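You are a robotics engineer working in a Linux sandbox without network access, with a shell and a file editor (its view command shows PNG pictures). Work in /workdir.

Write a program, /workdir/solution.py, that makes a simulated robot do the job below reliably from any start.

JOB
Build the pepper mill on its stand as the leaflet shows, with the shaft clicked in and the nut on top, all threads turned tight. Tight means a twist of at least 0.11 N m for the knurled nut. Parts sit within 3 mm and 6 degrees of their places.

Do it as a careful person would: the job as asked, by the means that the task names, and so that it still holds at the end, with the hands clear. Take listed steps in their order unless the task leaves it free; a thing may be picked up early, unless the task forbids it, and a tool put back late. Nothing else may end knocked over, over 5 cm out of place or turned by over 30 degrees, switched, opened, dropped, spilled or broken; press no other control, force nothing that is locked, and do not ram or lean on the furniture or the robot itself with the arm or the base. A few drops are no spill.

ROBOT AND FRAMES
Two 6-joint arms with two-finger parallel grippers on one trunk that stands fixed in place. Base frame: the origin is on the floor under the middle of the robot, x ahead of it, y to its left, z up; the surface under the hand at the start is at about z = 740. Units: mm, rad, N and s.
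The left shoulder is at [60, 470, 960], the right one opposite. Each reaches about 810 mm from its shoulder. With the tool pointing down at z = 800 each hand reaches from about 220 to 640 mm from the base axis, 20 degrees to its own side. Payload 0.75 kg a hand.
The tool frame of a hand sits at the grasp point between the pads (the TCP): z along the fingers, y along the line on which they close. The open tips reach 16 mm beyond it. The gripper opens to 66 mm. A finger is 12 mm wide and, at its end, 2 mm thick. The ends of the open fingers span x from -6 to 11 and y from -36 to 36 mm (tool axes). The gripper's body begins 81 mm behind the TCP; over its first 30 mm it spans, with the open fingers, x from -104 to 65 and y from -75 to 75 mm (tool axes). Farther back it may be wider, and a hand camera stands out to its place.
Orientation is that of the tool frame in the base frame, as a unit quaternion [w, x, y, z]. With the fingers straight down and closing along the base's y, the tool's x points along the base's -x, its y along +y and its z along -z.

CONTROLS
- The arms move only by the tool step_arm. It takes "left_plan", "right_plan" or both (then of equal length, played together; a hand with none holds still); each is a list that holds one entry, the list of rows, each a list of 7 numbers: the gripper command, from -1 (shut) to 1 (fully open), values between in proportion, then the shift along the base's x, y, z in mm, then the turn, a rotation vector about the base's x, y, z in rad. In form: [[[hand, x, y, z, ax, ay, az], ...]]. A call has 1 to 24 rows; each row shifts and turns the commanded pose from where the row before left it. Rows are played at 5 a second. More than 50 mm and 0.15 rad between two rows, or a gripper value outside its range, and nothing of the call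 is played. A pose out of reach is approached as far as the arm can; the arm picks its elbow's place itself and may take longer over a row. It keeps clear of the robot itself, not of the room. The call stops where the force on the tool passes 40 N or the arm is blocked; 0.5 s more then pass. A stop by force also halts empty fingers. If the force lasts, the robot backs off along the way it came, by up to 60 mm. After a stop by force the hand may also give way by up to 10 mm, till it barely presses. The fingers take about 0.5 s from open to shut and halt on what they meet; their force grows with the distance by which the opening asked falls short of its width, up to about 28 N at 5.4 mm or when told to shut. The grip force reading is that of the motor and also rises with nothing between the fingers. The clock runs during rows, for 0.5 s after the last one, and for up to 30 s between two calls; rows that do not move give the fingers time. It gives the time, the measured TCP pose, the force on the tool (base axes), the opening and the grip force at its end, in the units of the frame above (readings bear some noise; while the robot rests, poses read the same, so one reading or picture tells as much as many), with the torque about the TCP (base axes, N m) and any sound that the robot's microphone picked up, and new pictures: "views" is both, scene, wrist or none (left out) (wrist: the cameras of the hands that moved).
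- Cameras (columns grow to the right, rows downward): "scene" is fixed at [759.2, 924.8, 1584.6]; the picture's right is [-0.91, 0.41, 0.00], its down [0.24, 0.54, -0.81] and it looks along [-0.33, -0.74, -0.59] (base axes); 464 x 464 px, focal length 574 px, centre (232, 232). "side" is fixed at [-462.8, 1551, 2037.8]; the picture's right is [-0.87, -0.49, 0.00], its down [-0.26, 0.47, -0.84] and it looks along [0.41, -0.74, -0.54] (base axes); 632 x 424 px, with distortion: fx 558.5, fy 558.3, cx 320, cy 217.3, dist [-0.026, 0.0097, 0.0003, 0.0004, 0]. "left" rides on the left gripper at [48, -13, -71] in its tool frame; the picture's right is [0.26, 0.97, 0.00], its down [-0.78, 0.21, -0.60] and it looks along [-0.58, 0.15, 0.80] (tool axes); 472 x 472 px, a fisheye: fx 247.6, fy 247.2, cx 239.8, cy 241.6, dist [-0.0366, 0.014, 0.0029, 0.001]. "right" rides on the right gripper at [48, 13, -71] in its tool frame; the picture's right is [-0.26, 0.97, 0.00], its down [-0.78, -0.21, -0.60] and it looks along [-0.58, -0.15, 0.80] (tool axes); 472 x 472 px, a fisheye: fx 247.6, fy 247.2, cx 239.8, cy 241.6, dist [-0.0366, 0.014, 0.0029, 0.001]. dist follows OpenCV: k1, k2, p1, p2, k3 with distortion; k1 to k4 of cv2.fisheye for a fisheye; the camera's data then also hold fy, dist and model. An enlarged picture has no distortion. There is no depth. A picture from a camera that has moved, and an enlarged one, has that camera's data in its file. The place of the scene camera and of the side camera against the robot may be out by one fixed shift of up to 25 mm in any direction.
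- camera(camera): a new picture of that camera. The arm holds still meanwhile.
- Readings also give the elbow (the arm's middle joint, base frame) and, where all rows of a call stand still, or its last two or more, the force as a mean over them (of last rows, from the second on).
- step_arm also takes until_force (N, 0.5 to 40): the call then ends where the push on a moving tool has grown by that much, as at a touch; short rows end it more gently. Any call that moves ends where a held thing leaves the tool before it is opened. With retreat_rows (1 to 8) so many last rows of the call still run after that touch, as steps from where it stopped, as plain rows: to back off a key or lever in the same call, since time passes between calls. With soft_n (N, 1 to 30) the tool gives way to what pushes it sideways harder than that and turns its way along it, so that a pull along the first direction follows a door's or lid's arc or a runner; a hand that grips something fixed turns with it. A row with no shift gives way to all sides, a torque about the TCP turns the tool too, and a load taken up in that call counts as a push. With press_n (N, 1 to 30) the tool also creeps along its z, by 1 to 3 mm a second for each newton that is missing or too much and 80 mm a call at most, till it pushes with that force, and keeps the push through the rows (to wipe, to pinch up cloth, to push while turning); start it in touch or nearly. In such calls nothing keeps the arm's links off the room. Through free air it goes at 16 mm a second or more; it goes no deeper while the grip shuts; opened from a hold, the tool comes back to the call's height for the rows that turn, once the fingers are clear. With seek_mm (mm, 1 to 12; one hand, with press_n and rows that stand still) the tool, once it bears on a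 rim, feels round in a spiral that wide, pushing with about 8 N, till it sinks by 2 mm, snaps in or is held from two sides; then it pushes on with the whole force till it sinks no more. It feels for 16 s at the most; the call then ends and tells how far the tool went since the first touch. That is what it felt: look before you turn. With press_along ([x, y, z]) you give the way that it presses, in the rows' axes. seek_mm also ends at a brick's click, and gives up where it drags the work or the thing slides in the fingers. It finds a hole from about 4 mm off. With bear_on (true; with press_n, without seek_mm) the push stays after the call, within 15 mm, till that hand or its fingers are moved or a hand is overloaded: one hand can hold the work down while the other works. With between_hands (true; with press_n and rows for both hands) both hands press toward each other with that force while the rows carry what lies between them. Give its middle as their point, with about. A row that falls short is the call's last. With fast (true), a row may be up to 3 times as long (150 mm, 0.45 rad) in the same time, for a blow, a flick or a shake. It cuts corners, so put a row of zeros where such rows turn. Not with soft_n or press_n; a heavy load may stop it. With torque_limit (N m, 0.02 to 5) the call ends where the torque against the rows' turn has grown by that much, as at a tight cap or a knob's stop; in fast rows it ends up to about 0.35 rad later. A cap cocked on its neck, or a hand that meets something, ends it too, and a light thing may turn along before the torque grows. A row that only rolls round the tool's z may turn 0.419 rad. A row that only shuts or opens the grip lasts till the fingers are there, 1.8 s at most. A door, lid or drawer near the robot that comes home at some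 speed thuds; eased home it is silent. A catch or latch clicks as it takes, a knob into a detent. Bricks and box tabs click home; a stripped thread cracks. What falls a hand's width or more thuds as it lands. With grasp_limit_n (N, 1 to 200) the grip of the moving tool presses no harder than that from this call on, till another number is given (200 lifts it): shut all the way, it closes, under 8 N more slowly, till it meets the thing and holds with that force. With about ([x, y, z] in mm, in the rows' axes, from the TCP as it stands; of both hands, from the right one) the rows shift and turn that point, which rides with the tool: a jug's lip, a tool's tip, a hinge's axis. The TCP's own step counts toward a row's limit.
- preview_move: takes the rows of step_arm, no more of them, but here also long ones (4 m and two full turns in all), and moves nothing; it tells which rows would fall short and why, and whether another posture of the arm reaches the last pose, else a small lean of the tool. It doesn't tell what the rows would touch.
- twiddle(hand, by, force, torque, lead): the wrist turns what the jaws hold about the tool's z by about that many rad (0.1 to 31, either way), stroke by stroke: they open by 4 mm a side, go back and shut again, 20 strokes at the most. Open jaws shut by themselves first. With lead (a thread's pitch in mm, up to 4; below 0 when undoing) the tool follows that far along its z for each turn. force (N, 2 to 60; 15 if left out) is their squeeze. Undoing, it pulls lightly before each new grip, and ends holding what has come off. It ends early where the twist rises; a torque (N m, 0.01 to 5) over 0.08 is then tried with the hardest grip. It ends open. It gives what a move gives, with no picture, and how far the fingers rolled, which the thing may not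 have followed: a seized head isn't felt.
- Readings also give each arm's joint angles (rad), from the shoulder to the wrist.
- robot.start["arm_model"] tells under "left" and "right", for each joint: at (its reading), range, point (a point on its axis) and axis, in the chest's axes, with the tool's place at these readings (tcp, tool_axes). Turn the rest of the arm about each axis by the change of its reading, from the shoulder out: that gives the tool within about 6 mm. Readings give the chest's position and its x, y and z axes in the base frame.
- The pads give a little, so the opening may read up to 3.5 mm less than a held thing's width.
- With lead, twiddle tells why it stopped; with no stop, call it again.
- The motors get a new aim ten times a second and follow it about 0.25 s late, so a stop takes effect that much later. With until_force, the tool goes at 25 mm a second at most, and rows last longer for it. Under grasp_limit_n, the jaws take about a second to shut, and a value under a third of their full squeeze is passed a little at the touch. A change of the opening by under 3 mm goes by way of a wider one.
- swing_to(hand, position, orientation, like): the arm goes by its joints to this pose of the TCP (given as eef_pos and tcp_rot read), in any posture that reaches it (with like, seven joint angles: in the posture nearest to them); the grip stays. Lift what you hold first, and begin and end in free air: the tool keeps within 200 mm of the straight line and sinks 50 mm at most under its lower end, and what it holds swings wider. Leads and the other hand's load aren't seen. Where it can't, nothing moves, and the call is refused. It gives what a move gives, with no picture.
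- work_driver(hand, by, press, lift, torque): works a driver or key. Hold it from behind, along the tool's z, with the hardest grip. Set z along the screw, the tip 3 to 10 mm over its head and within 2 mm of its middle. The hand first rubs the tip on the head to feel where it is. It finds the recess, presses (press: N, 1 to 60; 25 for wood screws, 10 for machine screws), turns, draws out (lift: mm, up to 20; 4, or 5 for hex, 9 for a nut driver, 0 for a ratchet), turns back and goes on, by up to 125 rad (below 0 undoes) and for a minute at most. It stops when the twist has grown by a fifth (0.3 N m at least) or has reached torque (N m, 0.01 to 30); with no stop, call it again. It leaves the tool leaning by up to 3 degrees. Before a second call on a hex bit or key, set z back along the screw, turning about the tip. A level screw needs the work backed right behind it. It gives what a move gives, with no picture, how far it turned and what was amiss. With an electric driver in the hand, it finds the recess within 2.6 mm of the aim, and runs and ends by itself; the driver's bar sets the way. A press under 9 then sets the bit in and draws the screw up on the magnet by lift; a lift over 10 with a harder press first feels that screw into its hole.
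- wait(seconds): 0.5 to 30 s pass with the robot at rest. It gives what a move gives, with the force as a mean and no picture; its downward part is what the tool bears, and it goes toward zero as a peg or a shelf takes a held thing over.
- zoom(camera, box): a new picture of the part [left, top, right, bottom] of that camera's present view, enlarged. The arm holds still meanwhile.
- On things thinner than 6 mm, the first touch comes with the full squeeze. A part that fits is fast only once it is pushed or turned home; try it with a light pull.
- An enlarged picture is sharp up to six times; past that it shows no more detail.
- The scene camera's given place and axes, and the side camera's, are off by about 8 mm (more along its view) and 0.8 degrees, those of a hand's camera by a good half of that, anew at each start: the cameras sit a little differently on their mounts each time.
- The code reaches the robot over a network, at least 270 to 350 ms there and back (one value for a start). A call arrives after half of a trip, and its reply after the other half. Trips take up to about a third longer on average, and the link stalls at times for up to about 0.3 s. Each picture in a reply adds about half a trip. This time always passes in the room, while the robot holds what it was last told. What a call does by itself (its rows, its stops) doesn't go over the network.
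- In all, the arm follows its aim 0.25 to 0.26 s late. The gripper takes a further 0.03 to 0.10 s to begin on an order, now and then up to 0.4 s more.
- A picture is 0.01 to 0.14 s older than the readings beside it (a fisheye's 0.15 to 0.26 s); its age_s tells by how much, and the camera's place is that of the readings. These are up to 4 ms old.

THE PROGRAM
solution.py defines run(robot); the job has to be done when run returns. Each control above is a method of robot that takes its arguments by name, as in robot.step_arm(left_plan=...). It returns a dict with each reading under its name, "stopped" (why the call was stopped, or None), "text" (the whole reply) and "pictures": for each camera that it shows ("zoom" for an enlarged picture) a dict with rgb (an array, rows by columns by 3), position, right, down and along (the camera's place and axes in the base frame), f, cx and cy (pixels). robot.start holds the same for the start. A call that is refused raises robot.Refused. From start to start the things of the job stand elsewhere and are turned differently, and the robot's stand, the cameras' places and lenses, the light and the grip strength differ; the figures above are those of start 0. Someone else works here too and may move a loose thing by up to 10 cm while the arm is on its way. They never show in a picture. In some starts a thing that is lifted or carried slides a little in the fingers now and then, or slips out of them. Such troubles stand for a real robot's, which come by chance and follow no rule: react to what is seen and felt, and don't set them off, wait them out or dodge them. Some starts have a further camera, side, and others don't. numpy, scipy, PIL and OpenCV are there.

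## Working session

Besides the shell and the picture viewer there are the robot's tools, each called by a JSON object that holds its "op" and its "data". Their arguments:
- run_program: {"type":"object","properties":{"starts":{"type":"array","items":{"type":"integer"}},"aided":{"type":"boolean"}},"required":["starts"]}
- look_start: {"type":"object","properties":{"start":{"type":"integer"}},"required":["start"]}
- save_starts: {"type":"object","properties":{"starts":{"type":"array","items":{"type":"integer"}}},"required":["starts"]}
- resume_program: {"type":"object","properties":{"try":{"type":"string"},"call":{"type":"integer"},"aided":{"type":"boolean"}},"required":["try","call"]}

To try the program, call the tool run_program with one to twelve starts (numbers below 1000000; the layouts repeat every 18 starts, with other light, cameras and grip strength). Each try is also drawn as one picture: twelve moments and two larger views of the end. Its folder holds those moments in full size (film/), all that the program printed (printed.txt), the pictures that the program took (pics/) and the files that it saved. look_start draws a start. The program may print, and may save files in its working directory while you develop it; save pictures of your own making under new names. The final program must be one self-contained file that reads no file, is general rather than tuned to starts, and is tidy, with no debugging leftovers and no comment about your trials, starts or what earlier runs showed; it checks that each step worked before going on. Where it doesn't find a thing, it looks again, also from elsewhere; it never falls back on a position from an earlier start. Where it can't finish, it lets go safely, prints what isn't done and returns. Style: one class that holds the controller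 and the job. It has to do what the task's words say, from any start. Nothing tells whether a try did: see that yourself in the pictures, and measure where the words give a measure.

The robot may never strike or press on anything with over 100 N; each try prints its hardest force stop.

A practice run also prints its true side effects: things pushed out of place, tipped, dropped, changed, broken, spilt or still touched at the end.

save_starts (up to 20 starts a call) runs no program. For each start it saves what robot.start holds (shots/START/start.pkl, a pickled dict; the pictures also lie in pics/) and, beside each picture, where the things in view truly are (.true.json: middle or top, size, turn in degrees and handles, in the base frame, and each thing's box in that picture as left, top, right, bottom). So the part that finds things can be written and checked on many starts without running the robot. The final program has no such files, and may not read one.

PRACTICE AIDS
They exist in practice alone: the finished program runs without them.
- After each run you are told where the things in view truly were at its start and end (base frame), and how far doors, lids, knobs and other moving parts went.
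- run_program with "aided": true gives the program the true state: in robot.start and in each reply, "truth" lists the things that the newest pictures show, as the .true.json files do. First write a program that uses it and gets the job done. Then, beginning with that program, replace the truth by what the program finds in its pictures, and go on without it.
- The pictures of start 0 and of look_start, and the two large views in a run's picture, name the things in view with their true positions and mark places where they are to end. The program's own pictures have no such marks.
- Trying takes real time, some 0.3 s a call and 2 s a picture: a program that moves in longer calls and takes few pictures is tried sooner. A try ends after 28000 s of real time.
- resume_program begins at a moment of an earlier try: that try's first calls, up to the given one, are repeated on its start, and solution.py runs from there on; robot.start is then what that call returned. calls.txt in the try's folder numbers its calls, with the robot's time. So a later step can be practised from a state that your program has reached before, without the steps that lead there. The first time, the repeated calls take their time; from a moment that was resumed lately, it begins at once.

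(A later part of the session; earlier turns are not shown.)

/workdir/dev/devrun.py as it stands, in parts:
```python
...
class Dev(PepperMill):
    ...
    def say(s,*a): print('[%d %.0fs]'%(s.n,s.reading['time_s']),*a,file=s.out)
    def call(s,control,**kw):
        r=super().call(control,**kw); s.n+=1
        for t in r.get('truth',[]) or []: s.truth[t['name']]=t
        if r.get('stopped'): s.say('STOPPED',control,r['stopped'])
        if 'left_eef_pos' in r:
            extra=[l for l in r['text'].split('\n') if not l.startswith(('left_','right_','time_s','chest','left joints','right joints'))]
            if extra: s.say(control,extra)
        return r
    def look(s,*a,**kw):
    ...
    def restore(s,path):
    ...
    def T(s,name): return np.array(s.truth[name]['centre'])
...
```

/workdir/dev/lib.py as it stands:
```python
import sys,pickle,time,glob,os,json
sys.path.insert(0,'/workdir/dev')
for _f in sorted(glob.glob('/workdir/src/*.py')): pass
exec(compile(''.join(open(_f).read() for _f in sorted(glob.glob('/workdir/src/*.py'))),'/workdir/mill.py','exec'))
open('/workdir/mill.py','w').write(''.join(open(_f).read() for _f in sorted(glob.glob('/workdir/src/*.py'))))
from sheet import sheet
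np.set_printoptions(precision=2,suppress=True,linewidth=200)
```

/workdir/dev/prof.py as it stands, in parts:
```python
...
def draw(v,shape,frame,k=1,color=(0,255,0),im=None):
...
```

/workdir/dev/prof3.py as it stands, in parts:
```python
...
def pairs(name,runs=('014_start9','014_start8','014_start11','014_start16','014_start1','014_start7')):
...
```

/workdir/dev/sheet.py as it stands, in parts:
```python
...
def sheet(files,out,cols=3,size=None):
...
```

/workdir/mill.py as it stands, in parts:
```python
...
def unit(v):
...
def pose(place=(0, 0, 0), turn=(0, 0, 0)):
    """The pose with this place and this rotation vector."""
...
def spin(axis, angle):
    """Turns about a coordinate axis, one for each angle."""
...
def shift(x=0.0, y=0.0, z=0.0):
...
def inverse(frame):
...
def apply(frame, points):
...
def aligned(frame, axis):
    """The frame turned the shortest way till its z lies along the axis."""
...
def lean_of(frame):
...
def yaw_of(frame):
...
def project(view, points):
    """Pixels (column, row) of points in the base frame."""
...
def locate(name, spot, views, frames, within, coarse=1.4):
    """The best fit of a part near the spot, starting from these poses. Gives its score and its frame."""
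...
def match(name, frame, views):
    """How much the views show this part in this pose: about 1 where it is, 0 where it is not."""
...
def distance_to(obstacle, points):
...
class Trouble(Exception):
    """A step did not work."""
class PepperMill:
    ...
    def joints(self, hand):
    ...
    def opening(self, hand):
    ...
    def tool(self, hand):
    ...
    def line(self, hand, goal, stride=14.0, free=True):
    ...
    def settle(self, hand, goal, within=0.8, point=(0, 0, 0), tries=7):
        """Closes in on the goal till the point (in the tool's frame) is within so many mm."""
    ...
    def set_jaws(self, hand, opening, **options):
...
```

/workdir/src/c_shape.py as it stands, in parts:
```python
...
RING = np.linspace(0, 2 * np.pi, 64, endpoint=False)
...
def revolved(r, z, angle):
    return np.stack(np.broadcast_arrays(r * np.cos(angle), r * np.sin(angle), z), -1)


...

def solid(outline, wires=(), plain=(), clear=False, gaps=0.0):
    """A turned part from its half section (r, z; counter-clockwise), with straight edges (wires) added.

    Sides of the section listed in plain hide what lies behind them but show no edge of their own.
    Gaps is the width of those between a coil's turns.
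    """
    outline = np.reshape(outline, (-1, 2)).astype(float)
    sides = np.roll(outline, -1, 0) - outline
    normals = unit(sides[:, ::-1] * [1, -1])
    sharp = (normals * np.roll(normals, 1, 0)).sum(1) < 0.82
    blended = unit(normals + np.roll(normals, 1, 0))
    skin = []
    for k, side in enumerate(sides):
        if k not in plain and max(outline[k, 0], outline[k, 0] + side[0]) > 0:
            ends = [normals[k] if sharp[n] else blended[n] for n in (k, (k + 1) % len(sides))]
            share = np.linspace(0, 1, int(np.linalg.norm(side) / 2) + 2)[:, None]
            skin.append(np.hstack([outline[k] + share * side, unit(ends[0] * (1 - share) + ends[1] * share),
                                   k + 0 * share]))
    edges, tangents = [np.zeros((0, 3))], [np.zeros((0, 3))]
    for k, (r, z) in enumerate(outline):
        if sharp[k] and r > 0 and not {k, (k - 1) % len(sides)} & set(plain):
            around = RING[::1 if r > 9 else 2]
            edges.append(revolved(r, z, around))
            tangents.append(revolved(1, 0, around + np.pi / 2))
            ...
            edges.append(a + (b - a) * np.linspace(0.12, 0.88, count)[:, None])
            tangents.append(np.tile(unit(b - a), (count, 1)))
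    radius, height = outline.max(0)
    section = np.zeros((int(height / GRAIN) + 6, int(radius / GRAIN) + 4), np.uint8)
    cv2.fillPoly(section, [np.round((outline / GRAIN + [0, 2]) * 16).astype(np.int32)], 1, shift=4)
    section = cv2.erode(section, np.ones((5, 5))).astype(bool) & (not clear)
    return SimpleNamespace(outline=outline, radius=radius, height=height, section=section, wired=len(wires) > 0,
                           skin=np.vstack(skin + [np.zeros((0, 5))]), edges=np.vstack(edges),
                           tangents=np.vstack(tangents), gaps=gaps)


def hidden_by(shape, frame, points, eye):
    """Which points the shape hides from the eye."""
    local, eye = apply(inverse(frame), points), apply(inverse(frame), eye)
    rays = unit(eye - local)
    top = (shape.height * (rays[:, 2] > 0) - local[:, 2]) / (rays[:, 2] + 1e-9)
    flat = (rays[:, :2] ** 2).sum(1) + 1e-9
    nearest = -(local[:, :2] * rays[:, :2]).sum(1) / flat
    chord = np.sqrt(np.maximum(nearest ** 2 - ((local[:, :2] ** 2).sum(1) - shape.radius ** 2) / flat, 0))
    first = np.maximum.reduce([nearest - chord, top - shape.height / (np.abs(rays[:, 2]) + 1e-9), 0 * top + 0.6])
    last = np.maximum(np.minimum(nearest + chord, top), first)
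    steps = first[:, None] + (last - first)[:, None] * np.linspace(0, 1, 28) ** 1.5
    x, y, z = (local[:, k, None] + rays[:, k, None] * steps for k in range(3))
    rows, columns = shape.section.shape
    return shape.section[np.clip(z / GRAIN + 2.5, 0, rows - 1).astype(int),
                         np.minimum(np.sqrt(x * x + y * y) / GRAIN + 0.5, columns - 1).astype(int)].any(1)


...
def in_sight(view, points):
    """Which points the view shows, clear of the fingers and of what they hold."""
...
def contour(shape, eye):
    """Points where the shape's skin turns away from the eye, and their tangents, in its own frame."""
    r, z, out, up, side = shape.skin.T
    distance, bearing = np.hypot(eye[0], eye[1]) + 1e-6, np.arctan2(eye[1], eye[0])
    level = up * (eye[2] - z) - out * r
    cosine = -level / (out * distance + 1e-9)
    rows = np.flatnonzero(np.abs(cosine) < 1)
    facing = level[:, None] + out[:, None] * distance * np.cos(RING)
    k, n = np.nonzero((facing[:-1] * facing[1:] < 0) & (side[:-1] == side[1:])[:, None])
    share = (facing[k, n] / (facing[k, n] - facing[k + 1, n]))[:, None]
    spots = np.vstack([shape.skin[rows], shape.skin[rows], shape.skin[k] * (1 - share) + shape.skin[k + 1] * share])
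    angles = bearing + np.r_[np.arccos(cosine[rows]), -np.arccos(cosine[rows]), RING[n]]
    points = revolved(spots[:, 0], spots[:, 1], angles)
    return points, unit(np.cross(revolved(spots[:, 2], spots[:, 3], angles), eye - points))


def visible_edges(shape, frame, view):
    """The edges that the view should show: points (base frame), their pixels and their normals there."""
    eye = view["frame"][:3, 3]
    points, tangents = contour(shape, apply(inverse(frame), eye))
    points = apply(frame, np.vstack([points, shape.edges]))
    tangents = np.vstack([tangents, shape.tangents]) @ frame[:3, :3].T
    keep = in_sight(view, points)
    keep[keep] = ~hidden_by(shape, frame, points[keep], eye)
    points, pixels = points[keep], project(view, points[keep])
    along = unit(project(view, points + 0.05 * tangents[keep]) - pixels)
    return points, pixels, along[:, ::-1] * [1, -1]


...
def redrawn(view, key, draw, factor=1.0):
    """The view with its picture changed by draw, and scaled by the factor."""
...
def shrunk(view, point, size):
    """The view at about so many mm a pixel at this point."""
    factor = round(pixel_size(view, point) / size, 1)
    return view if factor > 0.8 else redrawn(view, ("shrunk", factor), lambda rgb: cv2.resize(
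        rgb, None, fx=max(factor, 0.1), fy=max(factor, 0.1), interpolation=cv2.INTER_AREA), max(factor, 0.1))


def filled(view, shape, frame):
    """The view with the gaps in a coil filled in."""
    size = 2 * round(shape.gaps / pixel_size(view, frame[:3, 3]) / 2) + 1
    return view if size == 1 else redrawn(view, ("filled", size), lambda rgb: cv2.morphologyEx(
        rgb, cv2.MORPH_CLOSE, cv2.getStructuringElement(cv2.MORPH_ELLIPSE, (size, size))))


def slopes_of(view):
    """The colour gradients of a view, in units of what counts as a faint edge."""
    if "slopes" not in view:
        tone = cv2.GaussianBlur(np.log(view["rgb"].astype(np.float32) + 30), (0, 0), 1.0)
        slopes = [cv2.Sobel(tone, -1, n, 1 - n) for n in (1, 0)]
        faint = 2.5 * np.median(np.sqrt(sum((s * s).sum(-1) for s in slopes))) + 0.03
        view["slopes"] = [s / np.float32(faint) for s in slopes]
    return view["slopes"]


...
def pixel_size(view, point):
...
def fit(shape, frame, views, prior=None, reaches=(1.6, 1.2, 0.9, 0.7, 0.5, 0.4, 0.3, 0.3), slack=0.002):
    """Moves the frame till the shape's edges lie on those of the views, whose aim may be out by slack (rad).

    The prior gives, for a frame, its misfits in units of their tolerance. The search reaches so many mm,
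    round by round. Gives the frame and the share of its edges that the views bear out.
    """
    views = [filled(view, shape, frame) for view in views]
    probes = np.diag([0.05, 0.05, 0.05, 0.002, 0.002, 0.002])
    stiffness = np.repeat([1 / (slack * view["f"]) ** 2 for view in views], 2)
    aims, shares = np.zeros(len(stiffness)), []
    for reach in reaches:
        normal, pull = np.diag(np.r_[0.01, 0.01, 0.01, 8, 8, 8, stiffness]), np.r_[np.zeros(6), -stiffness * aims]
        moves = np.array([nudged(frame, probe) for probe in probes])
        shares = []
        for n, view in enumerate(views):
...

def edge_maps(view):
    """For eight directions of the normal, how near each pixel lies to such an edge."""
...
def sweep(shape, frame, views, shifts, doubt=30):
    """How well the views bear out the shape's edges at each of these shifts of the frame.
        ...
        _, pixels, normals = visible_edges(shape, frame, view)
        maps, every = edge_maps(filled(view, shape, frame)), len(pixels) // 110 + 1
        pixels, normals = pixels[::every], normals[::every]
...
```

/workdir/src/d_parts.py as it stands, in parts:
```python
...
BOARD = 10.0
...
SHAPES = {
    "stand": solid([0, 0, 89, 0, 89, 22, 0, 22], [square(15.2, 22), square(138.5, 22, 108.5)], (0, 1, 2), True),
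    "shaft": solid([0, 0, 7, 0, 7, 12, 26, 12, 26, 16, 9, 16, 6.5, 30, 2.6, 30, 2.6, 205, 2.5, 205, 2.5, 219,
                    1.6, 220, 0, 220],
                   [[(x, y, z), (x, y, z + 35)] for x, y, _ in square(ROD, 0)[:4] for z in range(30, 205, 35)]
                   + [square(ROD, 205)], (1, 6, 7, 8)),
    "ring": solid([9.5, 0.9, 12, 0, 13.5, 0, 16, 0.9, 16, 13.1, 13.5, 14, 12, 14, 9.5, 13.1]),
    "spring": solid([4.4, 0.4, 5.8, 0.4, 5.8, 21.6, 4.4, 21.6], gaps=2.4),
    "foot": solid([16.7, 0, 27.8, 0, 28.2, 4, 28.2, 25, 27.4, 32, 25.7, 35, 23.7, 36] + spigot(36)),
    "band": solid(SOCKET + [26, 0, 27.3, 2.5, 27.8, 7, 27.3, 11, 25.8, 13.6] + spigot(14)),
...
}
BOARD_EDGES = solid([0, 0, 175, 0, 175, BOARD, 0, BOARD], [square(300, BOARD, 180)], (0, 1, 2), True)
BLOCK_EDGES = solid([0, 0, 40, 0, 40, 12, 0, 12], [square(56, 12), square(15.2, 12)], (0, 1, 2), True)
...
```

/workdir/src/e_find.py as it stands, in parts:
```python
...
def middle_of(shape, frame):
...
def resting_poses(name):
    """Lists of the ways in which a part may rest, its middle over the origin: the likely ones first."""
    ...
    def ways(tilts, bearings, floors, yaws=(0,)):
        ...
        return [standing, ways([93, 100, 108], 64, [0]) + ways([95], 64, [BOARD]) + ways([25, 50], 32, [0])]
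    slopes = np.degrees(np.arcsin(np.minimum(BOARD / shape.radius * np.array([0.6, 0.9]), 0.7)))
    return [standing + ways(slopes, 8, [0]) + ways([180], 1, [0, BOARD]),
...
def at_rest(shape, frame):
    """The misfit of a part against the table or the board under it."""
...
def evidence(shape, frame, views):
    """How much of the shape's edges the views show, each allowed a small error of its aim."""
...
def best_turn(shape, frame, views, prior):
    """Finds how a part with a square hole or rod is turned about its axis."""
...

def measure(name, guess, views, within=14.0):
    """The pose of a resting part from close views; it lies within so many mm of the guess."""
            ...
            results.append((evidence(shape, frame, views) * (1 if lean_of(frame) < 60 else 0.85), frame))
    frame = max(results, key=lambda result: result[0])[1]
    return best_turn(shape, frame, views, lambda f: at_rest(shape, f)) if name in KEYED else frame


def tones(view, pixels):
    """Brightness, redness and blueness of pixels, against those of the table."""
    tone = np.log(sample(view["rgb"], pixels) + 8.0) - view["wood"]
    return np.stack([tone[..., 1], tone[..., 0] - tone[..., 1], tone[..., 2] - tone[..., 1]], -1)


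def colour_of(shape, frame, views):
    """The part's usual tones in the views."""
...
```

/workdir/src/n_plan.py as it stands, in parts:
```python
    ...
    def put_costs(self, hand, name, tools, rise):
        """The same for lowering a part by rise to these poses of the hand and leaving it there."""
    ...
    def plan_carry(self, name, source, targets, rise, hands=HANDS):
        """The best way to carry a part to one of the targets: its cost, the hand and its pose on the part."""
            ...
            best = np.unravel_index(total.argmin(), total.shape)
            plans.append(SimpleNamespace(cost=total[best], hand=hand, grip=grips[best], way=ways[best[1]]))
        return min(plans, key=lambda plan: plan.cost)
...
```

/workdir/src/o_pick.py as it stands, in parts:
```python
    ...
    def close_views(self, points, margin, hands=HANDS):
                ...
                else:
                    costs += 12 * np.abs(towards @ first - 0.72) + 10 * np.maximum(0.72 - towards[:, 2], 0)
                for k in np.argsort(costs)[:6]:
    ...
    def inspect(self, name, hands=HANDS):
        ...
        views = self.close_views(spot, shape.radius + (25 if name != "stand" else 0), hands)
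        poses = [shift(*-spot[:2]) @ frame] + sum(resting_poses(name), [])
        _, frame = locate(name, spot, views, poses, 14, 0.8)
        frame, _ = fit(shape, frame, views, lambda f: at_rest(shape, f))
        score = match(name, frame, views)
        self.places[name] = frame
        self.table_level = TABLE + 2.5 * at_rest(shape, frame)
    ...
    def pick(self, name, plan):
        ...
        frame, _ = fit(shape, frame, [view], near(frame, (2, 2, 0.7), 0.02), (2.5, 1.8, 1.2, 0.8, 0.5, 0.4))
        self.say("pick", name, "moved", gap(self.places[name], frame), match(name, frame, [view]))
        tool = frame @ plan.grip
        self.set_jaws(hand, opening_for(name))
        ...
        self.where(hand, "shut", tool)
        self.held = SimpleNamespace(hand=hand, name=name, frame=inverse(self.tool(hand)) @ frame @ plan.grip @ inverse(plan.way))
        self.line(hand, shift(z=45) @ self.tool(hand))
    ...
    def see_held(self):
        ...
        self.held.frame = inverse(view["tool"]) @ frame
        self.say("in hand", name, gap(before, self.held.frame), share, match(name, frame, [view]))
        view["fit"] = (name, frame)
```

```bash
cd /workdir; python3 - <<'E'
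s=open('/workdir/src/c_shape.py').read()
s=s.replace('''    factor = round(pixel_size(view, point) / size, 1)
    return view if factor > 0.8 else redrawn(view, ("shrunk", factor), lambda rgb: cv2.resize(
        rgb, None, fx=max(factor, 0.1), fy=max(factor, 0.1), interpolation=cv2.INTER_AREA), max(factor, 0.1))''','''    factor = 2 ** (round(3 * np.log2(pixel_size(view, point) / size)) / 3)
    return view if factor > 0.75 else redrawn(view, ("shrunk", factor), lambda rgb: cv2.resize(
        rgb, None, fx=factor, fy=factor, interpolation=cv2.INTER_AREA), factor)''')
open('/workdir/src/c_shape.py','w').write(s)
s=open('/workdir/src/e_find.py').read()
a=s.index('def measure'); b=s.index('def tones')
s=s[:a]+'''def ball(across, up, step):
    """Shifts on a grid, so far across and so far up and down."""
    steps = np.arange(-int(across / step), int(across / step) + 1) * step
    return np.array([(x, y, z) for x in steps for y in steps for z in np.linspace(-up, up, int(up / step * 1.3) + 1)
                     if np.hypot(x, y) <= across])


def search(shape, frames, views, shifts, size, prior, count):
    """Sweeps each pose over the views at so many mm a pixel and fits the best: (evidence, pose), best first."""
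    small = [shrunk(view, middle_of(shape, frames[0]), size) for view in views]
    finer = [shrunk(view, middle_of(shape, frames[0]), size / 2) for view in views]
    guesses = []
    for frame in frames:
        scores = sweep(shape, frame, small, shifts, 150)
        guesses.append((scores.max(), shift(*shifts[scores.argmax()]) @ frame))
    fits = [fit(shape, frame, finer, prior, np.array([2, 1.5, 1.1, 0.8, 0.6, 0.5]) * size)[0]
            for _, frame in sorted(guesses, key=lambda guess: -guess[0])[:count]]
    return sorted(((evidence(shape, frame, views), frame) for frame in fits), key=lambda result: -result[0])


def tipped(shape, frame, angles):
    """The pose, and the same tipped to all sides about the part's middle."""
    middle = shift(z=min(shape.height / 2, 25))
    return [frame] + [frame @ middle @ pose(turn=revolved(np.radians(angle), 0, bearing)) @ inverse(middle)
                      for angle in angles for bearing in RING[::8]]


def measure(name, guess, views, within=14.0):
    """The pose of a resting part from close views; it lies within so many mm of the guess."""
    shape, spot = SHAPES[name], middle_of(SHAPES[name], guess)
    size = float(np.clip(shape.radius / 16, 0.6, 0.9))
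    frames = [guess] + [shift(*spot[:2]) @ frame for frame in sum(resting_poses(name), [])]

    def prior(frame):
        return at_rest(shape, frame)

    results = []
    for attitude in range(3):
        group = [frame for frame in frames if round(lean_of(frame) / 90) == attitude]
        if group:
            _, frame = search(shape, group, views, ball(within, 4, 1.4 * size), size, prior, 6)[0]
            score, frame = search(shape, tipped(shape, frame, (6, 12)), views, ball(4, 4, size), 0.8 * size, prior, 3)[0]
            results.append((score * (1 if lean_of(frame) < 60 else 0.85), frame))
    frame, _ = fit(shape, max(results, key=lambda result: result[0])[1], views, prior, (0.6, 0.5, 0.4, 0.3, 0.3))
    return best_turn(shape, frame, views, prior) if name in KEYED else frame


'''+s[b:]
open('/workdir/src/e_find.py','w').write(s)
E
python3 dev/t_meas.py; sed -i 's/gaps=2.4),/[revolved(5.8, z, RING[::4].tolist() + [0]) for z in np.linspace(3, 19, 7)]),/' src/d_parts.py; sed -i 's/return np.stack(np.broadcast_arrays(r \* np.cos(angle)/return np.stack(np.broadcast_arrays(r * np.cos(angle)/' src/c_shape.py;  python3 dev/t_meas.py spring
```

```text
stand 0.5s [-0.6  0.9  1.7] 0/0 y0.1 0.40,0.23 | [-1.6  0.5  0.1] 0/0 y0.1 0.38,0.13 | [-0.7  2.1  1.8] 0/0 y-0.5 0.39,0.64 | [-0.1  0.2  1.4] 0/0 y0.2 0.40,0.03 | [ 2.9 -0.5  0.6] 0/0 y0.3 0.39,0.35
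shaft 1.4s [-0.1 -1.5 -1.9] 0/0 y-3.4 0.48,2.28 | [-1.5  1.8 -1.2] 1/0 y-15.3 0.37,0.48 | [-1.6  2.1 -1.5] 1/0 y14.2 0.39,1.97 | [-0.3  2.  -1.1] 1/0 y-17.1 0.38,0.83 | [ 0.6  0.8 -0.7] 0/0 y12.0 0.43,0.37 | [ 2.6 -0.4  0.4] 108/108 y5.0 0.45,3.63
ring 0.9s [-0.1  0.   1. ] 0/0 0.40,0.23 | [-0.1  0.1  1. ] 0/0 0.39,0.17 | [ 0.1 -0.1  1. ] 0/0 0.37,0.12 | [0.1 0.1 1. ] 0/0 0.41,0.27 | [-0.2 -0.   0.5] 38/39 0.37,0.17 | [-0.1 -0.2  0.8] 0/0 0.37,0.12
spring 1.0s [-0.2 -0.3 -0.9] 1/0 0.23,0.36 | [ 0.1 -1.8 -0. ] 9/0 0.19,0.41 | [ 0.3 -9.3  5.2] 79/90 0.20,2.32 | [ 0.8 -0.5 -1.5] 179/0 0.22,0.31 | [-0.9  0.4 -0.8] 172/0 0.25,0.77 | [ 1.5  2.1 -2.2] 1/0 0.18,0.31
foot 1.0s [-0.4  0.3  0.2] 0/0 0.36,0.12 | [ 1.1 -0.   0.3] 16/17 0.30,0.14 | [-1.9 -1.   0.1] 0/0 0.36,0.27 | [-0.2 -0.7  0.6] 1/0 0.34,0.87 | [-4.   0.5  0.3] 0/0 0.37,0.38
band 1.1s [-0.  0. -0.] 0/0 0.37,0.12 | [ 0.1 -0.   0.1] 1/0 0.34,0.02 | [0.1 0.  0.1] 12/13 0.32,0.43 | [-0.1 -0.1 -0.1] 0/0 0.32,0.62 | [-0.  -0.  -0.2] 0/0 0.35,0.74 | [-0.1 -0.3  0.1] 0/0 0.36,0.30
waist 1.1s [ 0.5 -0.7 -0.6] 18/19 0.26,0.28 | [ 1.  -1.2 -0.8] 0/0 0.25,0.23 | [-0.1  0.8 -1. ] 0/0 0.40,1.44 | [ 0.9 -1.  -2.2] 0/0 0.38,0.81 | [ 0.1  0.2 -1.8] 0/0 0.38,0.99 | [ 1.5  0.7 -1.5] 15/14 0.39,1.86
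window 1.2s [-0.4 -0.9  0.2] 1/0 0.30,0.58 | [ 0.3 -1.1  1. ] 0/0 0.26,0.03 | [ 0.2  0.5 -0.5] 13/13 0.09,0.76 | [ 1.3  0.1 -0. ] 0/0 0.22,0.44 | [-0.1 -0.3 -2.3] 18/18 0.29,0.41 | [-2.2  3.  -1. ] 0/0 0.28,0.77
shoulder 1.0s [ 0. -0.  0.] 0/0 0.23,0.14 | [ 0.  0. -0.] 0/0 0.33,2.10 | [ 0.  -0.  -0.1] 0/0 0.34,0.49 | [0.1 0.1 0.1] 0/0 0.31,1.35 | [-0.1  0.   0.1] 16/16 0.24,1.46 | [ 0.1  0.3 -0.1] 0/0 0.35,1.19
bush 0.9s [-0.  -0.2 -0. ] 0/0 0.33,0.73 | [-0.1  0.1  0. ] 31/31 0.33,0.49 | [-0.1  0.1 -0.1] 0/0 0.33,0.28 | [-0.  -0.1 -0. ] 1/0 0.35,0.55 | [ 0.2  0.3 -0.1] 1/0 0.35,0.25 | [-0.1  0.1  0.1] 0/0 0.31,0.18
plate 0.8s [ 0.6 -0.2  0.8] 0/0 y0.0 0.34,1.31 | [-1.4  0.  -0.2] 0/0 y-0.4 0.31,2.04 | [-0.4  1.1  0.2] 1/0 y0.0 0.32,1.37 | [ 0.2 -0.9  0.4] 42/42 y-8.7 0.34,0.40 | [ 0.  -0.1 -0.1] 0/0 y-0.2 0.35,1.72 | [0.8 0.1 1.5] 0/0 y-0.2 0.33,1.31
head 0.9s [ 0.3 -0.7  0.7] 1/0 0.33,1.17 | [ 0.1 -1.3  0.6] 1/0 0.27,0.16 | [-1.1 -0.2  0.5] 0/0 0.31,0.26 | [0.  0.5 2. ] 0/0 0.29,1.19 | [0.7 0.7 0.6] 16/16 0.30,0.07 | [ 2.5  1.3 -0.2] 1/0 0.32,1.04
nut 1.0s [-0.  -0.9  0.7] 1/0 0.26,1.00 | [-0.5  0.2  0.5] 180/180 0.27,0.97 | [0.5 0.5 0.1] 1/0 0.24,0.24 | [-0.4 -0.9  0.5] 1/0 0.23,1.09 | [-0.5  0.1  1.1] 1/0 0.27,0.48
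spring 1.1s [-1.5 -0.2  0.9] 8/0 y2.4 0.28,0.80 | [-0.1 -1.7 -1. ] 8/0 y13.6 0.26,0.49 | [ 0.4 -2.1 -4. ] 91/90 y-3.0 0.17,1.18 | [-0.3  0.1 -1.8] 5/0 y8.1 0.25,0.37 | [-0.9  0.6  0.9] 8/0 y16.7 0.28,0.58 | [ 0.8  1.4 -1.3] 2/0 y19.4 0.27,0.45
```

```bash
cd /workdir; python3 - <<'E'
s=open('/workdir/src/c_shape.py').read()
a=s.index('def filled'); b=s.index('def slopes_of')
s=s[:a]+s[b:]
s=s.replace('''    views = [filled(view, shape, frame) for view in views]\n''','').replace("edge_maps(filled(view, shape, frame))","edge_maps(view)")
s=s.replace("clear=False, gaps=0.0):","clear=False):").replace("tangents=np.vstack(tangents), gaps=gaps)","tangents=np.vstack(tangents), coil=None)")
s=s.replace('''    Gaps is the width of those between a coil's turns.\n''','')
s=s.replace('''def hidden_by(''','''def coil(radius, wire, turns, height):
    """A spring; of its wire's radius, only so much (wire) shines."""
    shape = solid([radius - 0.7, 0.9, radius + 0.7, 0.9, radius + 0.7, height - 0.9, radius - 0.7, height - 0.9])
    share = np.linspace(0, 1, 16 * abs(turns) + 1)
    shape.coil = wire, revolved(radius, 0.7 + (height - 1.4) * share, 2 * np.pi * turns * share)
    shape.edges, shape.tangents, shape.height = shape.edges[:0], shape.tangents[:0], height
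    return shape


def hidden_by(''')
s=s.replace('''    r, z, out, up, side = shape.skin.T
    distance, bearing''','''    if shape.coil:
        wire, middle = shape.coil
        tangents = unit(np.gradient(middle, axis=0))
        aside = wire * unit(np.cross(tangents, eye - middle))
        points = np.vstack([middle + aside, middle - aside])
        return points + 0.3 * unit(eye - points), np.vstack([tangents, tangents])
    r, z, out, up, side = shape.skin.T
    distance, bearing''')
open('/workdir/src/c_shape.py','w').write(s)
s=open('/workdir/src/d_parts.py').read()
a=s.index('    "spring": solid'); b=s.index('    "foot": solid')
s=s[:a]+'''    "spring": coil(5.2, 0.55, 8, 22),\n'''+s[b:]
open('/workdir/src/d_parts.py','w').write(s)
E
cat > dev/t_spr.py <<'E'
from prof3 import *
D=pairs('spring'); ims=[]
def run(sh,show=False):
    o=[]
    for r,vs,c,t in D:
        base=[pose(c)@shift(z=-11)] if t==0 else [pose(c)@spin(2,a)@spin(1,np.pi/2)@shift(z=-11) for a in np.radians(np.arange(0,180,8))]
        fr=[b@spin(2,y) for b in base for y in RING[::8]]
        R=search(sh,fr,vs,ball(2.5,1.5,.5),.3,lambda f:(lean_of(f)-t)/1.,6); s,F=R[0]
        o.append((s,(apply(F,[0,0,11])-c).round(1),round(np.degrees(yaw_of(F))-vs[0]['truth']['mill spring']['yaw'])%360))
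        if show:
            for v in vs:
                p=project(v,c); k=2; im=draw(v,sh,F,k); x,y=np.clip((p*k).astype(int)-200,0,544); ims.append(im[y:y+400,x:x+400])
    return '%.3f '%np.mean([x[0] for x in o])+' | '.join('%.2f %s %d'%x for x in o)
if len(sys.argv)>1: print(run(coil(*eval(sys.argv[1])),1)); sheet(ims,'v/a.png',6,310)
else:
  for turns in(7,8,-7,-8):
    print(turns,run(coil(5.2,.55,turns,22)),flush=True)
E
python3 dev/t_spr.py
```

```text
7 0.177 0.18 [-0.8 -0.1  1.2] 52 | 0.16 [-1.3 -0.7  0. ] 258 | 0.17 [ 0.1 -0.5  0. ] 142 | 0.17 [-0.1 -0.1  0.8] 230 | 0.20 [ 0.9 -0.4 -0.6] 271 | 0.18 [1.3 1.4 0.3] 348
8 0.184 0.18 [-0.9 -0.2  0.7] 17 | 0.17 [-1.6 -0.5  1.3] 59 | 0.15 [0.4 0.  0.7] 229 | 0.20 [ 0.5 -0.5  1. ] 300 | 0.20 [-0.1  0.1 -0.7] 149 | 0.19 [1.2 1.3 1.2] 337
-7 0.181 0.18 [-0.7 -0.2  0.7] 72 | 0.18 [-1.5 -1.1  1.6] 78 | 0.16 [2.1 0.  0. ] 327 | 0.18 [-0.1  0.   1.1] 6 | 0.20 [ 0.7 -0.2 -1. ] 188 | 0.19 [0.9 0.8 1.1] 348
-8 0.181 0.19 [-0.4 -0.1  1.4] 165 | 0.17 [-1.3 -1.5  0.7] 345 | 0.13 [-0.8 -0.6 -0.4] 295 | 0.20 [-0.1 -0.1  1.5] 134 | 0.20 [ 0.7 -0.2 -1.4] 278 | 0.20 [ 0.5  1.  -0. ] 136
```

```bash
cd /workdir; rm -f v/a.png; python3 dev/t_spr.py 5.2,.65,8,22
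```

```text
0.187 0.21 [-0.7 -0.3  0.4] 254 | 0.17 [-1.3 -0.6  0.4] 333 | 0.13 [ 0.2 -0.9 -1.2] 24 | 0.20 [ 0.4 -0.4  0.3] 198 | 0.21 [-0.   0.  -0.4] 226 | 0.20 [0.9 0.9 0.1] 184
```

View /workdir/v/a.png

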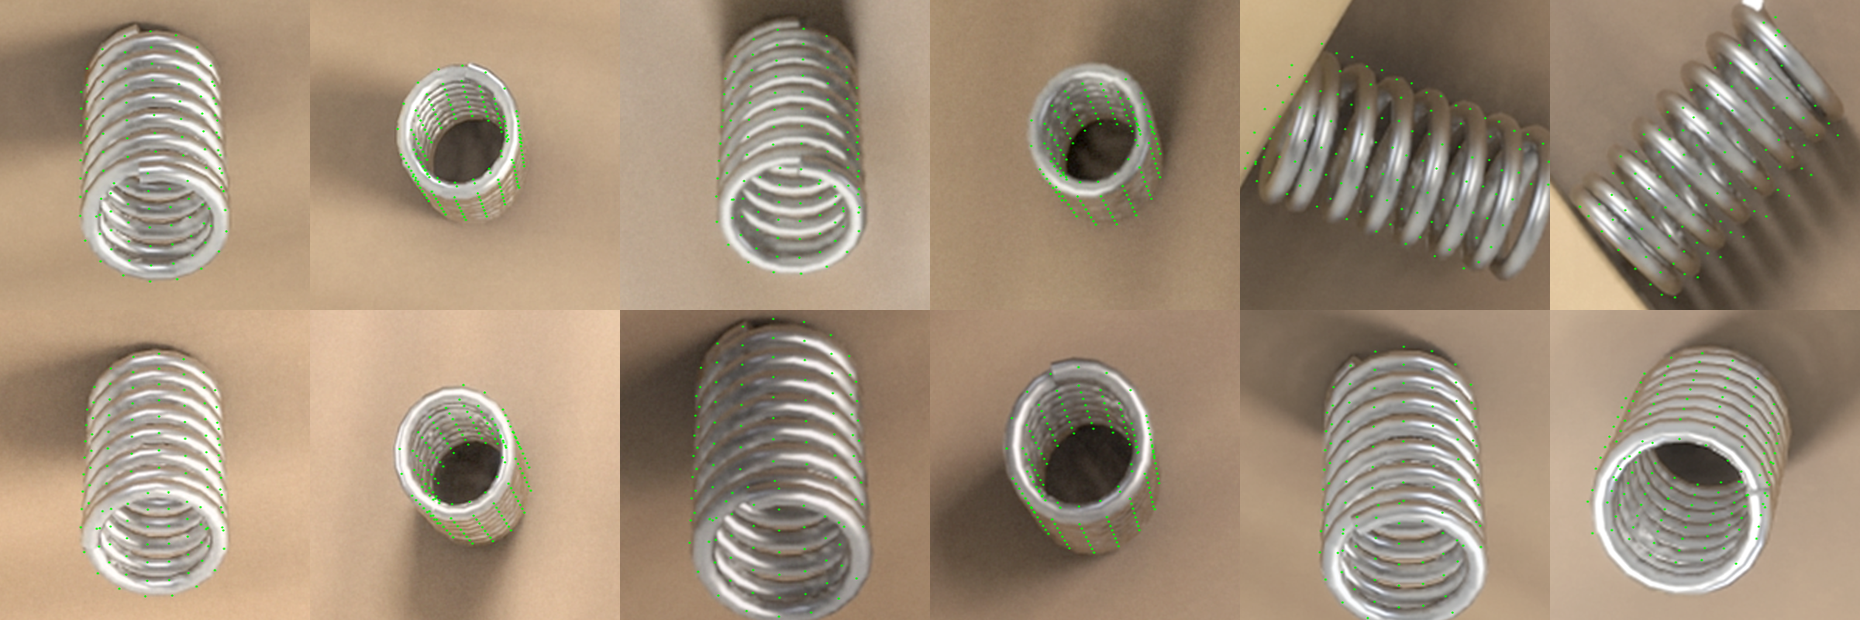

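```bash
cd /workdir; python3 - <<'E'
s=open('/workdir/src/c_shape.py').read()
a=s.index('def coil'); b=s.index('def hidden_by')
s=s[:a]+s[b:]
a=s.index('    if shape.coil:'); b=s.index('    r, z, out, up, side = shape.skin.T')
s=s[:a]+s[b:]
s=s.replace(", coil=None)",")")
open('/workdir/src/c_shape.py','w').write(s)
s=open('/workdir/src/d_parts.py').read()
s=s.replace("coil(5.2, 0.55, 8, 22)","solid([4.5, 0.5, 5.8, 0.5, 5.8, 21.5, 4.5, 21.5])")
open('/workdir/src/d_parts.py','w').write(s)
s=open('/workdir/src/e_find.py').read()
s=s.replace('''def colour_of(''','''def metal_in(view, point):
    """The view as a mask of grey metal, with the gaps between a coil's turns filled in."""
    def draw(rgb):
        tone = tones(view, np.dstack(np.indices(rgb.shape[:2])[::-1]))
        grey = np.clip((tone[..., 2] - tone[..., 1] - 0.08) / 0.2, 0, 1) * np.clip(2 * tone[..., 0] + 1.8, 0, 1)
        size = 2 * round(1.3 / pixel_size(view, point)) + 1
        grey = cv2.morphologyEx(grey, cv2.MORPH_CLOSE, cv2.getStructuringElement(cv2.MORPH_ELLIPSE, (size, size)))
        return np.dstack([80 + 50 * grey] * 3).astype(np.uint8)

    return redrawn(view, ("metal",), draw)


def colour_of(''')
s=s.replace('''    results = []
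    for attitude in range(3):''','''    results, plain = [], views
    if name == "spring":
        views = [metal_in(view, spot) for view in views]
    for attitude in range(3):''')
s=s.replace('''    frame, _ = fit(shape, max(results, key=lambda result: result[0])[1], views, prior, (0.6, 0.5, 0.4, 0.3, 0.3))
    return best_turn(shape, frame, views, prior) if name in KEYED else frame
''','''    frame = max(results, key=lambda result: result[0])[1]
    square_lean = 90 * round(lean_of(frame) / 90)
    squarely = abs(lean_of(frame) - square_lean) < (20 if name == "spring" else 2 if name == "shaft" else 5)

    def final_prior(f):
        return np.r_[prior(f), squarely * (f[2:3, 2] if square_lean == 90 else f[:2, 2]) / 0.004]

    frame, _ = fit(shape, frame, views if square_lean == 90 else plain, final_prior, (0.8, 0.6, 0.5, 0.4, 0.3, 0.3))
    return best_turn(shape, frame, views, final_prior) if name in KEYED else frame
''')
open('/workdir/src/e_find.py','w').write(s)
E
python3 dev/t_meas.py spring nut shaft; cat > dev/t_spr.py <<'E'
from prof3 import *
ims=[]
for r,vs,c,t in pairs('spring'):
    F=measure('spring',shift(c[0]+4,c[1]-5,745),vs)
    for v in vs:
        m=dict(metal_in(v,c)); m['rgb']=((m['rgb']-80)*4+20).astype(np.uint8); p=project(v,c); im=draw(m,SHAPES['spring'],F); x,y=np.clip(p.astype(int)-120,0,232); ims.append(im[y:y+240,x:x+240])
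sheet(ims,'v/a.png',6,240)
E
rm -f v/a.png; python3 dev/t_spr.py
```

```text
spring 1.1s [-0.5 -0.2 -1.8] 0/0 0.24,0.43 | [-1.3 -1.1 -0.4] 0/0 0.25,0.11 | [-3.1 -1.   1. ] 142/90 0.11,1.08 | [ 0.5 -0.3 -1.9] 0/0 0.25,0.36 | [ 0.1  0.2 -0.3] 0/0 0.25,0.61 | [ 1.   0.9 -1.6] 1/0 0.23,0.32
nut 1.0s [-0.1 -0.9  0.7] 0/0 0.26,0.93 | [-0.5  0.2  0.5] 180/180 0.26,0.98 | [0.5 0.7 0.1] 0/0 0.24,0.25 | [-0.3 -0.7  0.6] 0/0 0.23,0.96 | [-0.5  0.2  1.2] 0/0 0.24,0.42
shaft 1.4s [-0.  -1.6 -1.9] 0/0 y-3.4 0.49,2.31 | [-1.5  1.9 -1.2] 1/0 y-14.9 0.37,0.47 | [-1.5  1.6 -1.7] 1/0 y11.7 0.40,1.83 | [-0.3  2.1 -1.2] 1/0 y-16.2 0.38,0.85 | [ 0.5  0.8 -0.8] 0/0 y12.0 0.43,0.39 | [ 2.6 -0.4  0.4] 108/108 y5.0 0.45,3.67
```

View /workdir/v/a.png

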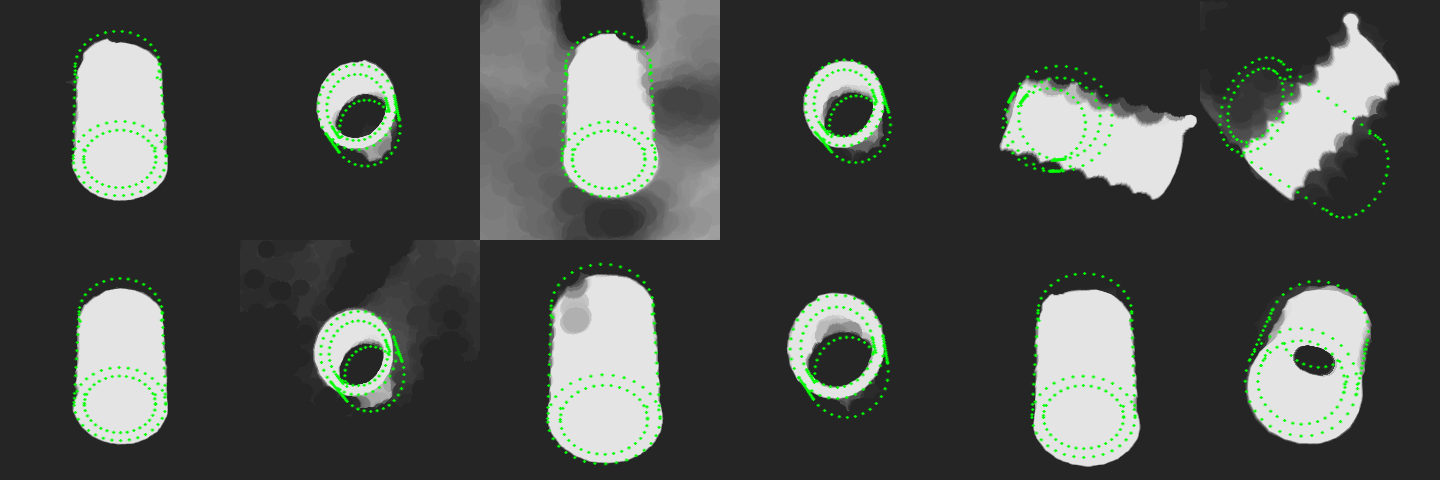

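```bash
cd /workdir; python3 - <<'E'
s=open('/workdir/src/c_shape.py').read()
s=s.replace("int(np.linalg.norm(side) / 2) + 2","int(np.linalg.norm(side) / np.clip(outline[:, 0].max() / 10, 0.6, 2)) + 2")
s=s.replace("    keep = in_sight(view, points)\n","    keep = in_sight(view, points) & (np.abs((unit(points - eye) * tangents).sum(1)) < 0.97)\n")
open('/workdir/src/c_shape.py','w').write(s)
s=open('/workdir/src/d_parts.py').read()
s=s.replace("solid([4.5, 0.5, 5.8, 0.5, 5.8, 21.5, 4.5, 21.5])","solid([4.5, 0.7, 5.7, 0.7, 5.7, 21, 4.5, 21])")
open('/workdir/src/d_parts.py','w').write(s)
s=open('/workdir/src/e_find.py').read()
s=s.replace('''    slopes = np.degrees(np.arcsin''','''    if name == "spring":
        return [standing, ways([90], 32, [0, BOARD])]
    slopes = np.degrees(np.arcsin''')
open('/workdir/src/e_find.py','w').write(s)
E
python3 dev/t_meas.py spring; rm -f v/a.png; python3 dev/t_spr.py
```

```text
spring 0.8s [-0.7 -0.1 -1.2] 0/0 0.30,0.56 | [-1.4 -1.1  0.4] 1/0 0.29,0.20 | [ 0.3  0.2 -0.3] 90/90 0.12,1.02 | [ 0.3 -0.2 -0.8] 0/0 0.30,0.48 | [-0.1  0.3  0.7] 0/0 0.30,0.66 | [ 0.7  0.7 -0.4] 0/0 0.29,0.39
```

```bash
cd /workdir; cat > src/p_put.py <<'E'
    # -------------------------------------------------------------- putting a part in its place

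    def seats(self, name):
        """The poses in which the part sits in its place, one for each way it may be turned."""
        base = self.places["stand" if name == "shaft" else "shaft"] @ shift(z=SEATS[name])
        return base @ spin(2, RING[::16 if name in KEYED else 2])

    def held_pose(self):
        return self.tool(self.held.hand) @ self.held.frame

    def tool_for(self, frame):
        """The pose of the hand that puts the held part at this pose."""
        return frame @ inverse(self.held.frame)

    def hold_at(self, frame, within):
        return self.settle(self.held.hand, self.tool_for(frame), within, self.held.frame[:3, 3])

    def best_target(self, targets, rise):
        costs = self.put_costs(self.held.hand, self.held.name, self.tool_for(targets), rise)
        if not np.isfinite(costs.min()):
            raise Trouble("the %s cannot be set down in this grip" % self.held.name)
        return costs.argmin()

    def look_past(self, points, margin):
        """An enlarged picture from the hand that holds a part."""
        view = self.look(self.held.hand, points, margin)
        view["blockers"] = [(SHAPES[self.held.name], view["tool"] @ self.held.frame)]
        return view

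    def aside(self, frame, back, across):
        """The pose moved so far toward the holding hand and across that way."""
        ahead = unit(self.tool_for(frame)[:3, 2] * [1, 1, 0])
        return shift(*(across * np.cross(UP, ahead) - back * ahead)) @ frame

    def let_go(self):
        """Opens the fingers a little and draws them back."""
        hand, name = self.held.hand, self.held.name
        self.places[name], self.held = self.held_pose(), None
        self.set_jaws(hand, self.opening(hand) + 10)
        self.line(hand, self.tool(hand) @ shift(z=-45), 9)

E
python3 - <<'E'
s=open('/workdir/src/d_parts.py').read()
s=s.replace('''BOARD_EDGES''','''# The order of the leaflet, and how high each part sits on the shaft (the shaft: on the stand).
SEATS = {"shaft": 10, "ring": 16, "spring": 30, "foot": 16, "band": 52, "waist": 66, "window": 111,
         "shoulder": 135, "bush": 157, "plate": 173, "head": 165, "nut": 211}
BOARD_EDGES''',1)
open('/workdir/src/d_parts.py','w').write(s)
s=open('/workdir/src/o_pick.py').read()
s=s.replace('''        poses = [shift(*-spot[:2]) @ frame] + sum(resting_poses(name), [])
        _, frame = locate(name, spot, views, poses, 14, 0.8)
        frame, _ = fit(shape, frame, views, lambda f: at_rest(shape, f))
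        score = match(name, frame, views)
''','''        frame = measure(name, frame, views)
        score = evidence(shape, frame, views)
        for view in views:
            view["fit"] = (name, frame)
''')
s=s.replace("costs += 12 * np.abs(towards @ first - 0.72) + 10 * np.maximum(0.72 - towards[:, 2], 0)","costs += 20 * np.abs(np.arccos(np.clip(towards @ first, -1, 1)) - 0.75) ** 2\n                    costs += 10 * np.maximum(0.72 - towards[:, 2], 0)")
s=s.replace('match(name, frame, [view]))\n        tool = frame','evidence(shape, frame, [view]))\n        view["fit"] = (name, frame)\n        tool = frame').replace('share, match(name, frame, [view]))','share, evidence(shape, frame, [view]))')
s=s.replace('''frame=inverse(self.tool(hand)) @ frame @ plan.grip @ inverse(plan.way))''','''frame=inverse(self.tool(hand)) @ frame @ plan.upright)''')
open('/workdir/src/o_pick.py','w').write(s)
s=open('/workdir/src/n_plan.py').read()
s=s.replace('''            plans.append(SimpleNamespace(cost=total[best], hand=hand, grip=grips[best], way=ways[best[1]]))''','''            plans.append(SimpleNamespace(cost=total[best], hand=hand, grip=grips[best], upright=np.eye(4) if name in KEYED
                                         else grips[best] @ inverse(ways[best[1]])))''')
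open('/workdir/src/n_plan.py','w').write(s)
s=open('/workdir/dev/devrun.py').read()
s=s.replace('''        r=super().call(control,**kw); s.n+=1
''','''        try: r=super().call(control,**kw); s.n+=1
        except s.robot.Refused as e: s.n+=1; s.say('REFUSED',control,e,np.round(kw.get('position',0)),np.round(kw.get('like',0),2),s.joints('left'),s.joints('right')); raise
''')
open('/workdir/dev/devrun.py','w').write(s)
E
cat > dev/t_plan.py <<'E'
from devrun import *
class Fake(Dev):
    def __init__(s,path): s.restore(path)
if __name__=='__main__':
  for st in sys.argv[1:]:
    d=Fake(f'runs/013_start{st}/ready.ck'); d.places['stand']=aligned(d.places['stand'],UP); d.places['stand'][2,3]=740; o=[]; t=time.process_time()
    for n in SEATS:
        if n!='shaft':
            c=middle_of(SHAPES[n],d.places[n]); d.places[n]=shift(c[0],c[1],740+10*(min(distance_to(b,c*[1,1,0]+[0,0,745]) for b in d.ground.boards[:2])<SHAPES[n].radius))
    for n in SEATS:
        rise=25 if n=='shaft' else 232-SEATS[n]; T=d.seats(n); p=d.plan_carry(n,d.places[n],T,rise); g=inverse(p.upright)@p.grip
        o.append('%s %s %.1f l%d z%d'%(n[:4],p.hand[0],p.cost,np.degrees(np.arctan2(np.hypot(*g[:2,2])*np.sign(g[2,0]),-g[2,2])),apply(g,PAD_MIDDLE)[2])); d.places[n]=T[0]
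    print(st,'%.0fs'%(time.process_time()-t),' | '.join(o),flush=True)
E
python3 dev/t_plan.py 9 0 1 5 7 8 11 16
```

```text
9 45s shaf r 2.4 l40 z76 | ring l inf l-170 z5 | spri r 7.5 l42 z20 | foot l inf l-170 z24 | band l 6.2 l44 z16 | wais l 3.4 l45 z21 | wind l 5.7 l42 z18 | shou l 4.9 l42 z16 | bush r 3.7 l11 z19 | plat r 3.7 l42 z18 | head l 3.8 l40 z19 | nut l 5.1 l42 z17
0 21s shaf r 2.8 l40 z62 | ring r 6.3 l44 z17 | spri r 5.9 l45 z17 | foot l inf l-170 z24 | band r 7.7 l44 z16 | wais r 4.0 l45 z21 | wind l inf l-170 z17 | shou l inf l-170 z7 | bush r 3.9 l24 z20 | plat r 3.6 l42 z18 | head r 2.1 l42 z20 | nut r 4.8 l42 z17
1 44s shaf r 2.2 l40 z48 | ring r 5.0 l44 z17 | spri r 5.1 l46 z17 | foot l 4.4 l45 z22 | band r 6.1 l44 z16 | wais r 3.7 l45 z21 | wind l 3.8 l45 z17 | shou l 4.3 l44 z15 | bush r 2.5 l0 z19 | plat r 2.6 l0 z14 | head l 2.8 l45 z19 | nut r 4.7 l42 z17
5 17s shaf r 16.9 l-70 z48 | ring l inf l-170 z5 | spri r 9.1 l42 z20 | foot l inf l-170 z24 | band l 8.0 l44 z15 | wais l 3.7 l54 z20 | wind l 5.2 l45 z19 | shou l 5.2 l42 z16 | bush r 4.8 l45 z22 | plat r 4.4 l44 z17 | head l 2.7 l44 z19 | nut r 7.0 l42 z17
7 30s shaf r 5.3 l70 z132 | ring l 6.6 l44 z17 | spri r 6.9 l44 z17 | foot l 3.5 l45 z22 | band l 7.3 l44 z17 | wais l 3.6 l45 z21 | wind l 4.7 l24 z17 | shou l 5.5 l42 z17 | bush r 8.1 l42 z23 | plat r 5.3 l42 z18 | head l 3.7 l40 z19 | nut r 5.7 l42 z17
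8 45s shaf r 2.0 l40 z62 | ring l inf l-170 z5 | spri r 5.1 l46 z17 | foot l 6.8 l44 z27 | band r 7.3 l44 z16 | wais l 3.3 l54 z20 | wind l 4.4 l44 z17 | shou l 5.1 l42 z17 | bush r 2.4 l0 z19 | plat r 3.0 l42 z18 | head l 2.5 l42 z20 | nut r 5.0 l0 z13
11 35s shaf r 2.9 l40 z90 | ring l inf l-170 z5 | spri l inf l-170 z13 | foot l inf l-170 z24 | band l 5.8 l44 z15 | wais r 6.9 l42 z22 | wind l 4.1 l24 z15 | shou l 4.5 l42 z16 | bush r 4.6 l34 z21 | plat r 6.4 l42 z19 | head l 1.9 l42 z20 | nut r 6.8 l42 z18
16 51s shaf r 1.9 l40 z48 | ring r 6.0 l44 z17 | spri r 5.6 l46 z17 | foot l 4.6 l44 z22 | band l 8.1 l42 z16 | wais r 4.7 l45 z21 | wind l 3.6 l45 z17 | shou l 3.8 l42 z16 | bush r 3.8 l24 z20 | plat r 2.9 l42 z18 | head l 2.0 l40 z19 | nut r 4.3 l42 z17
```

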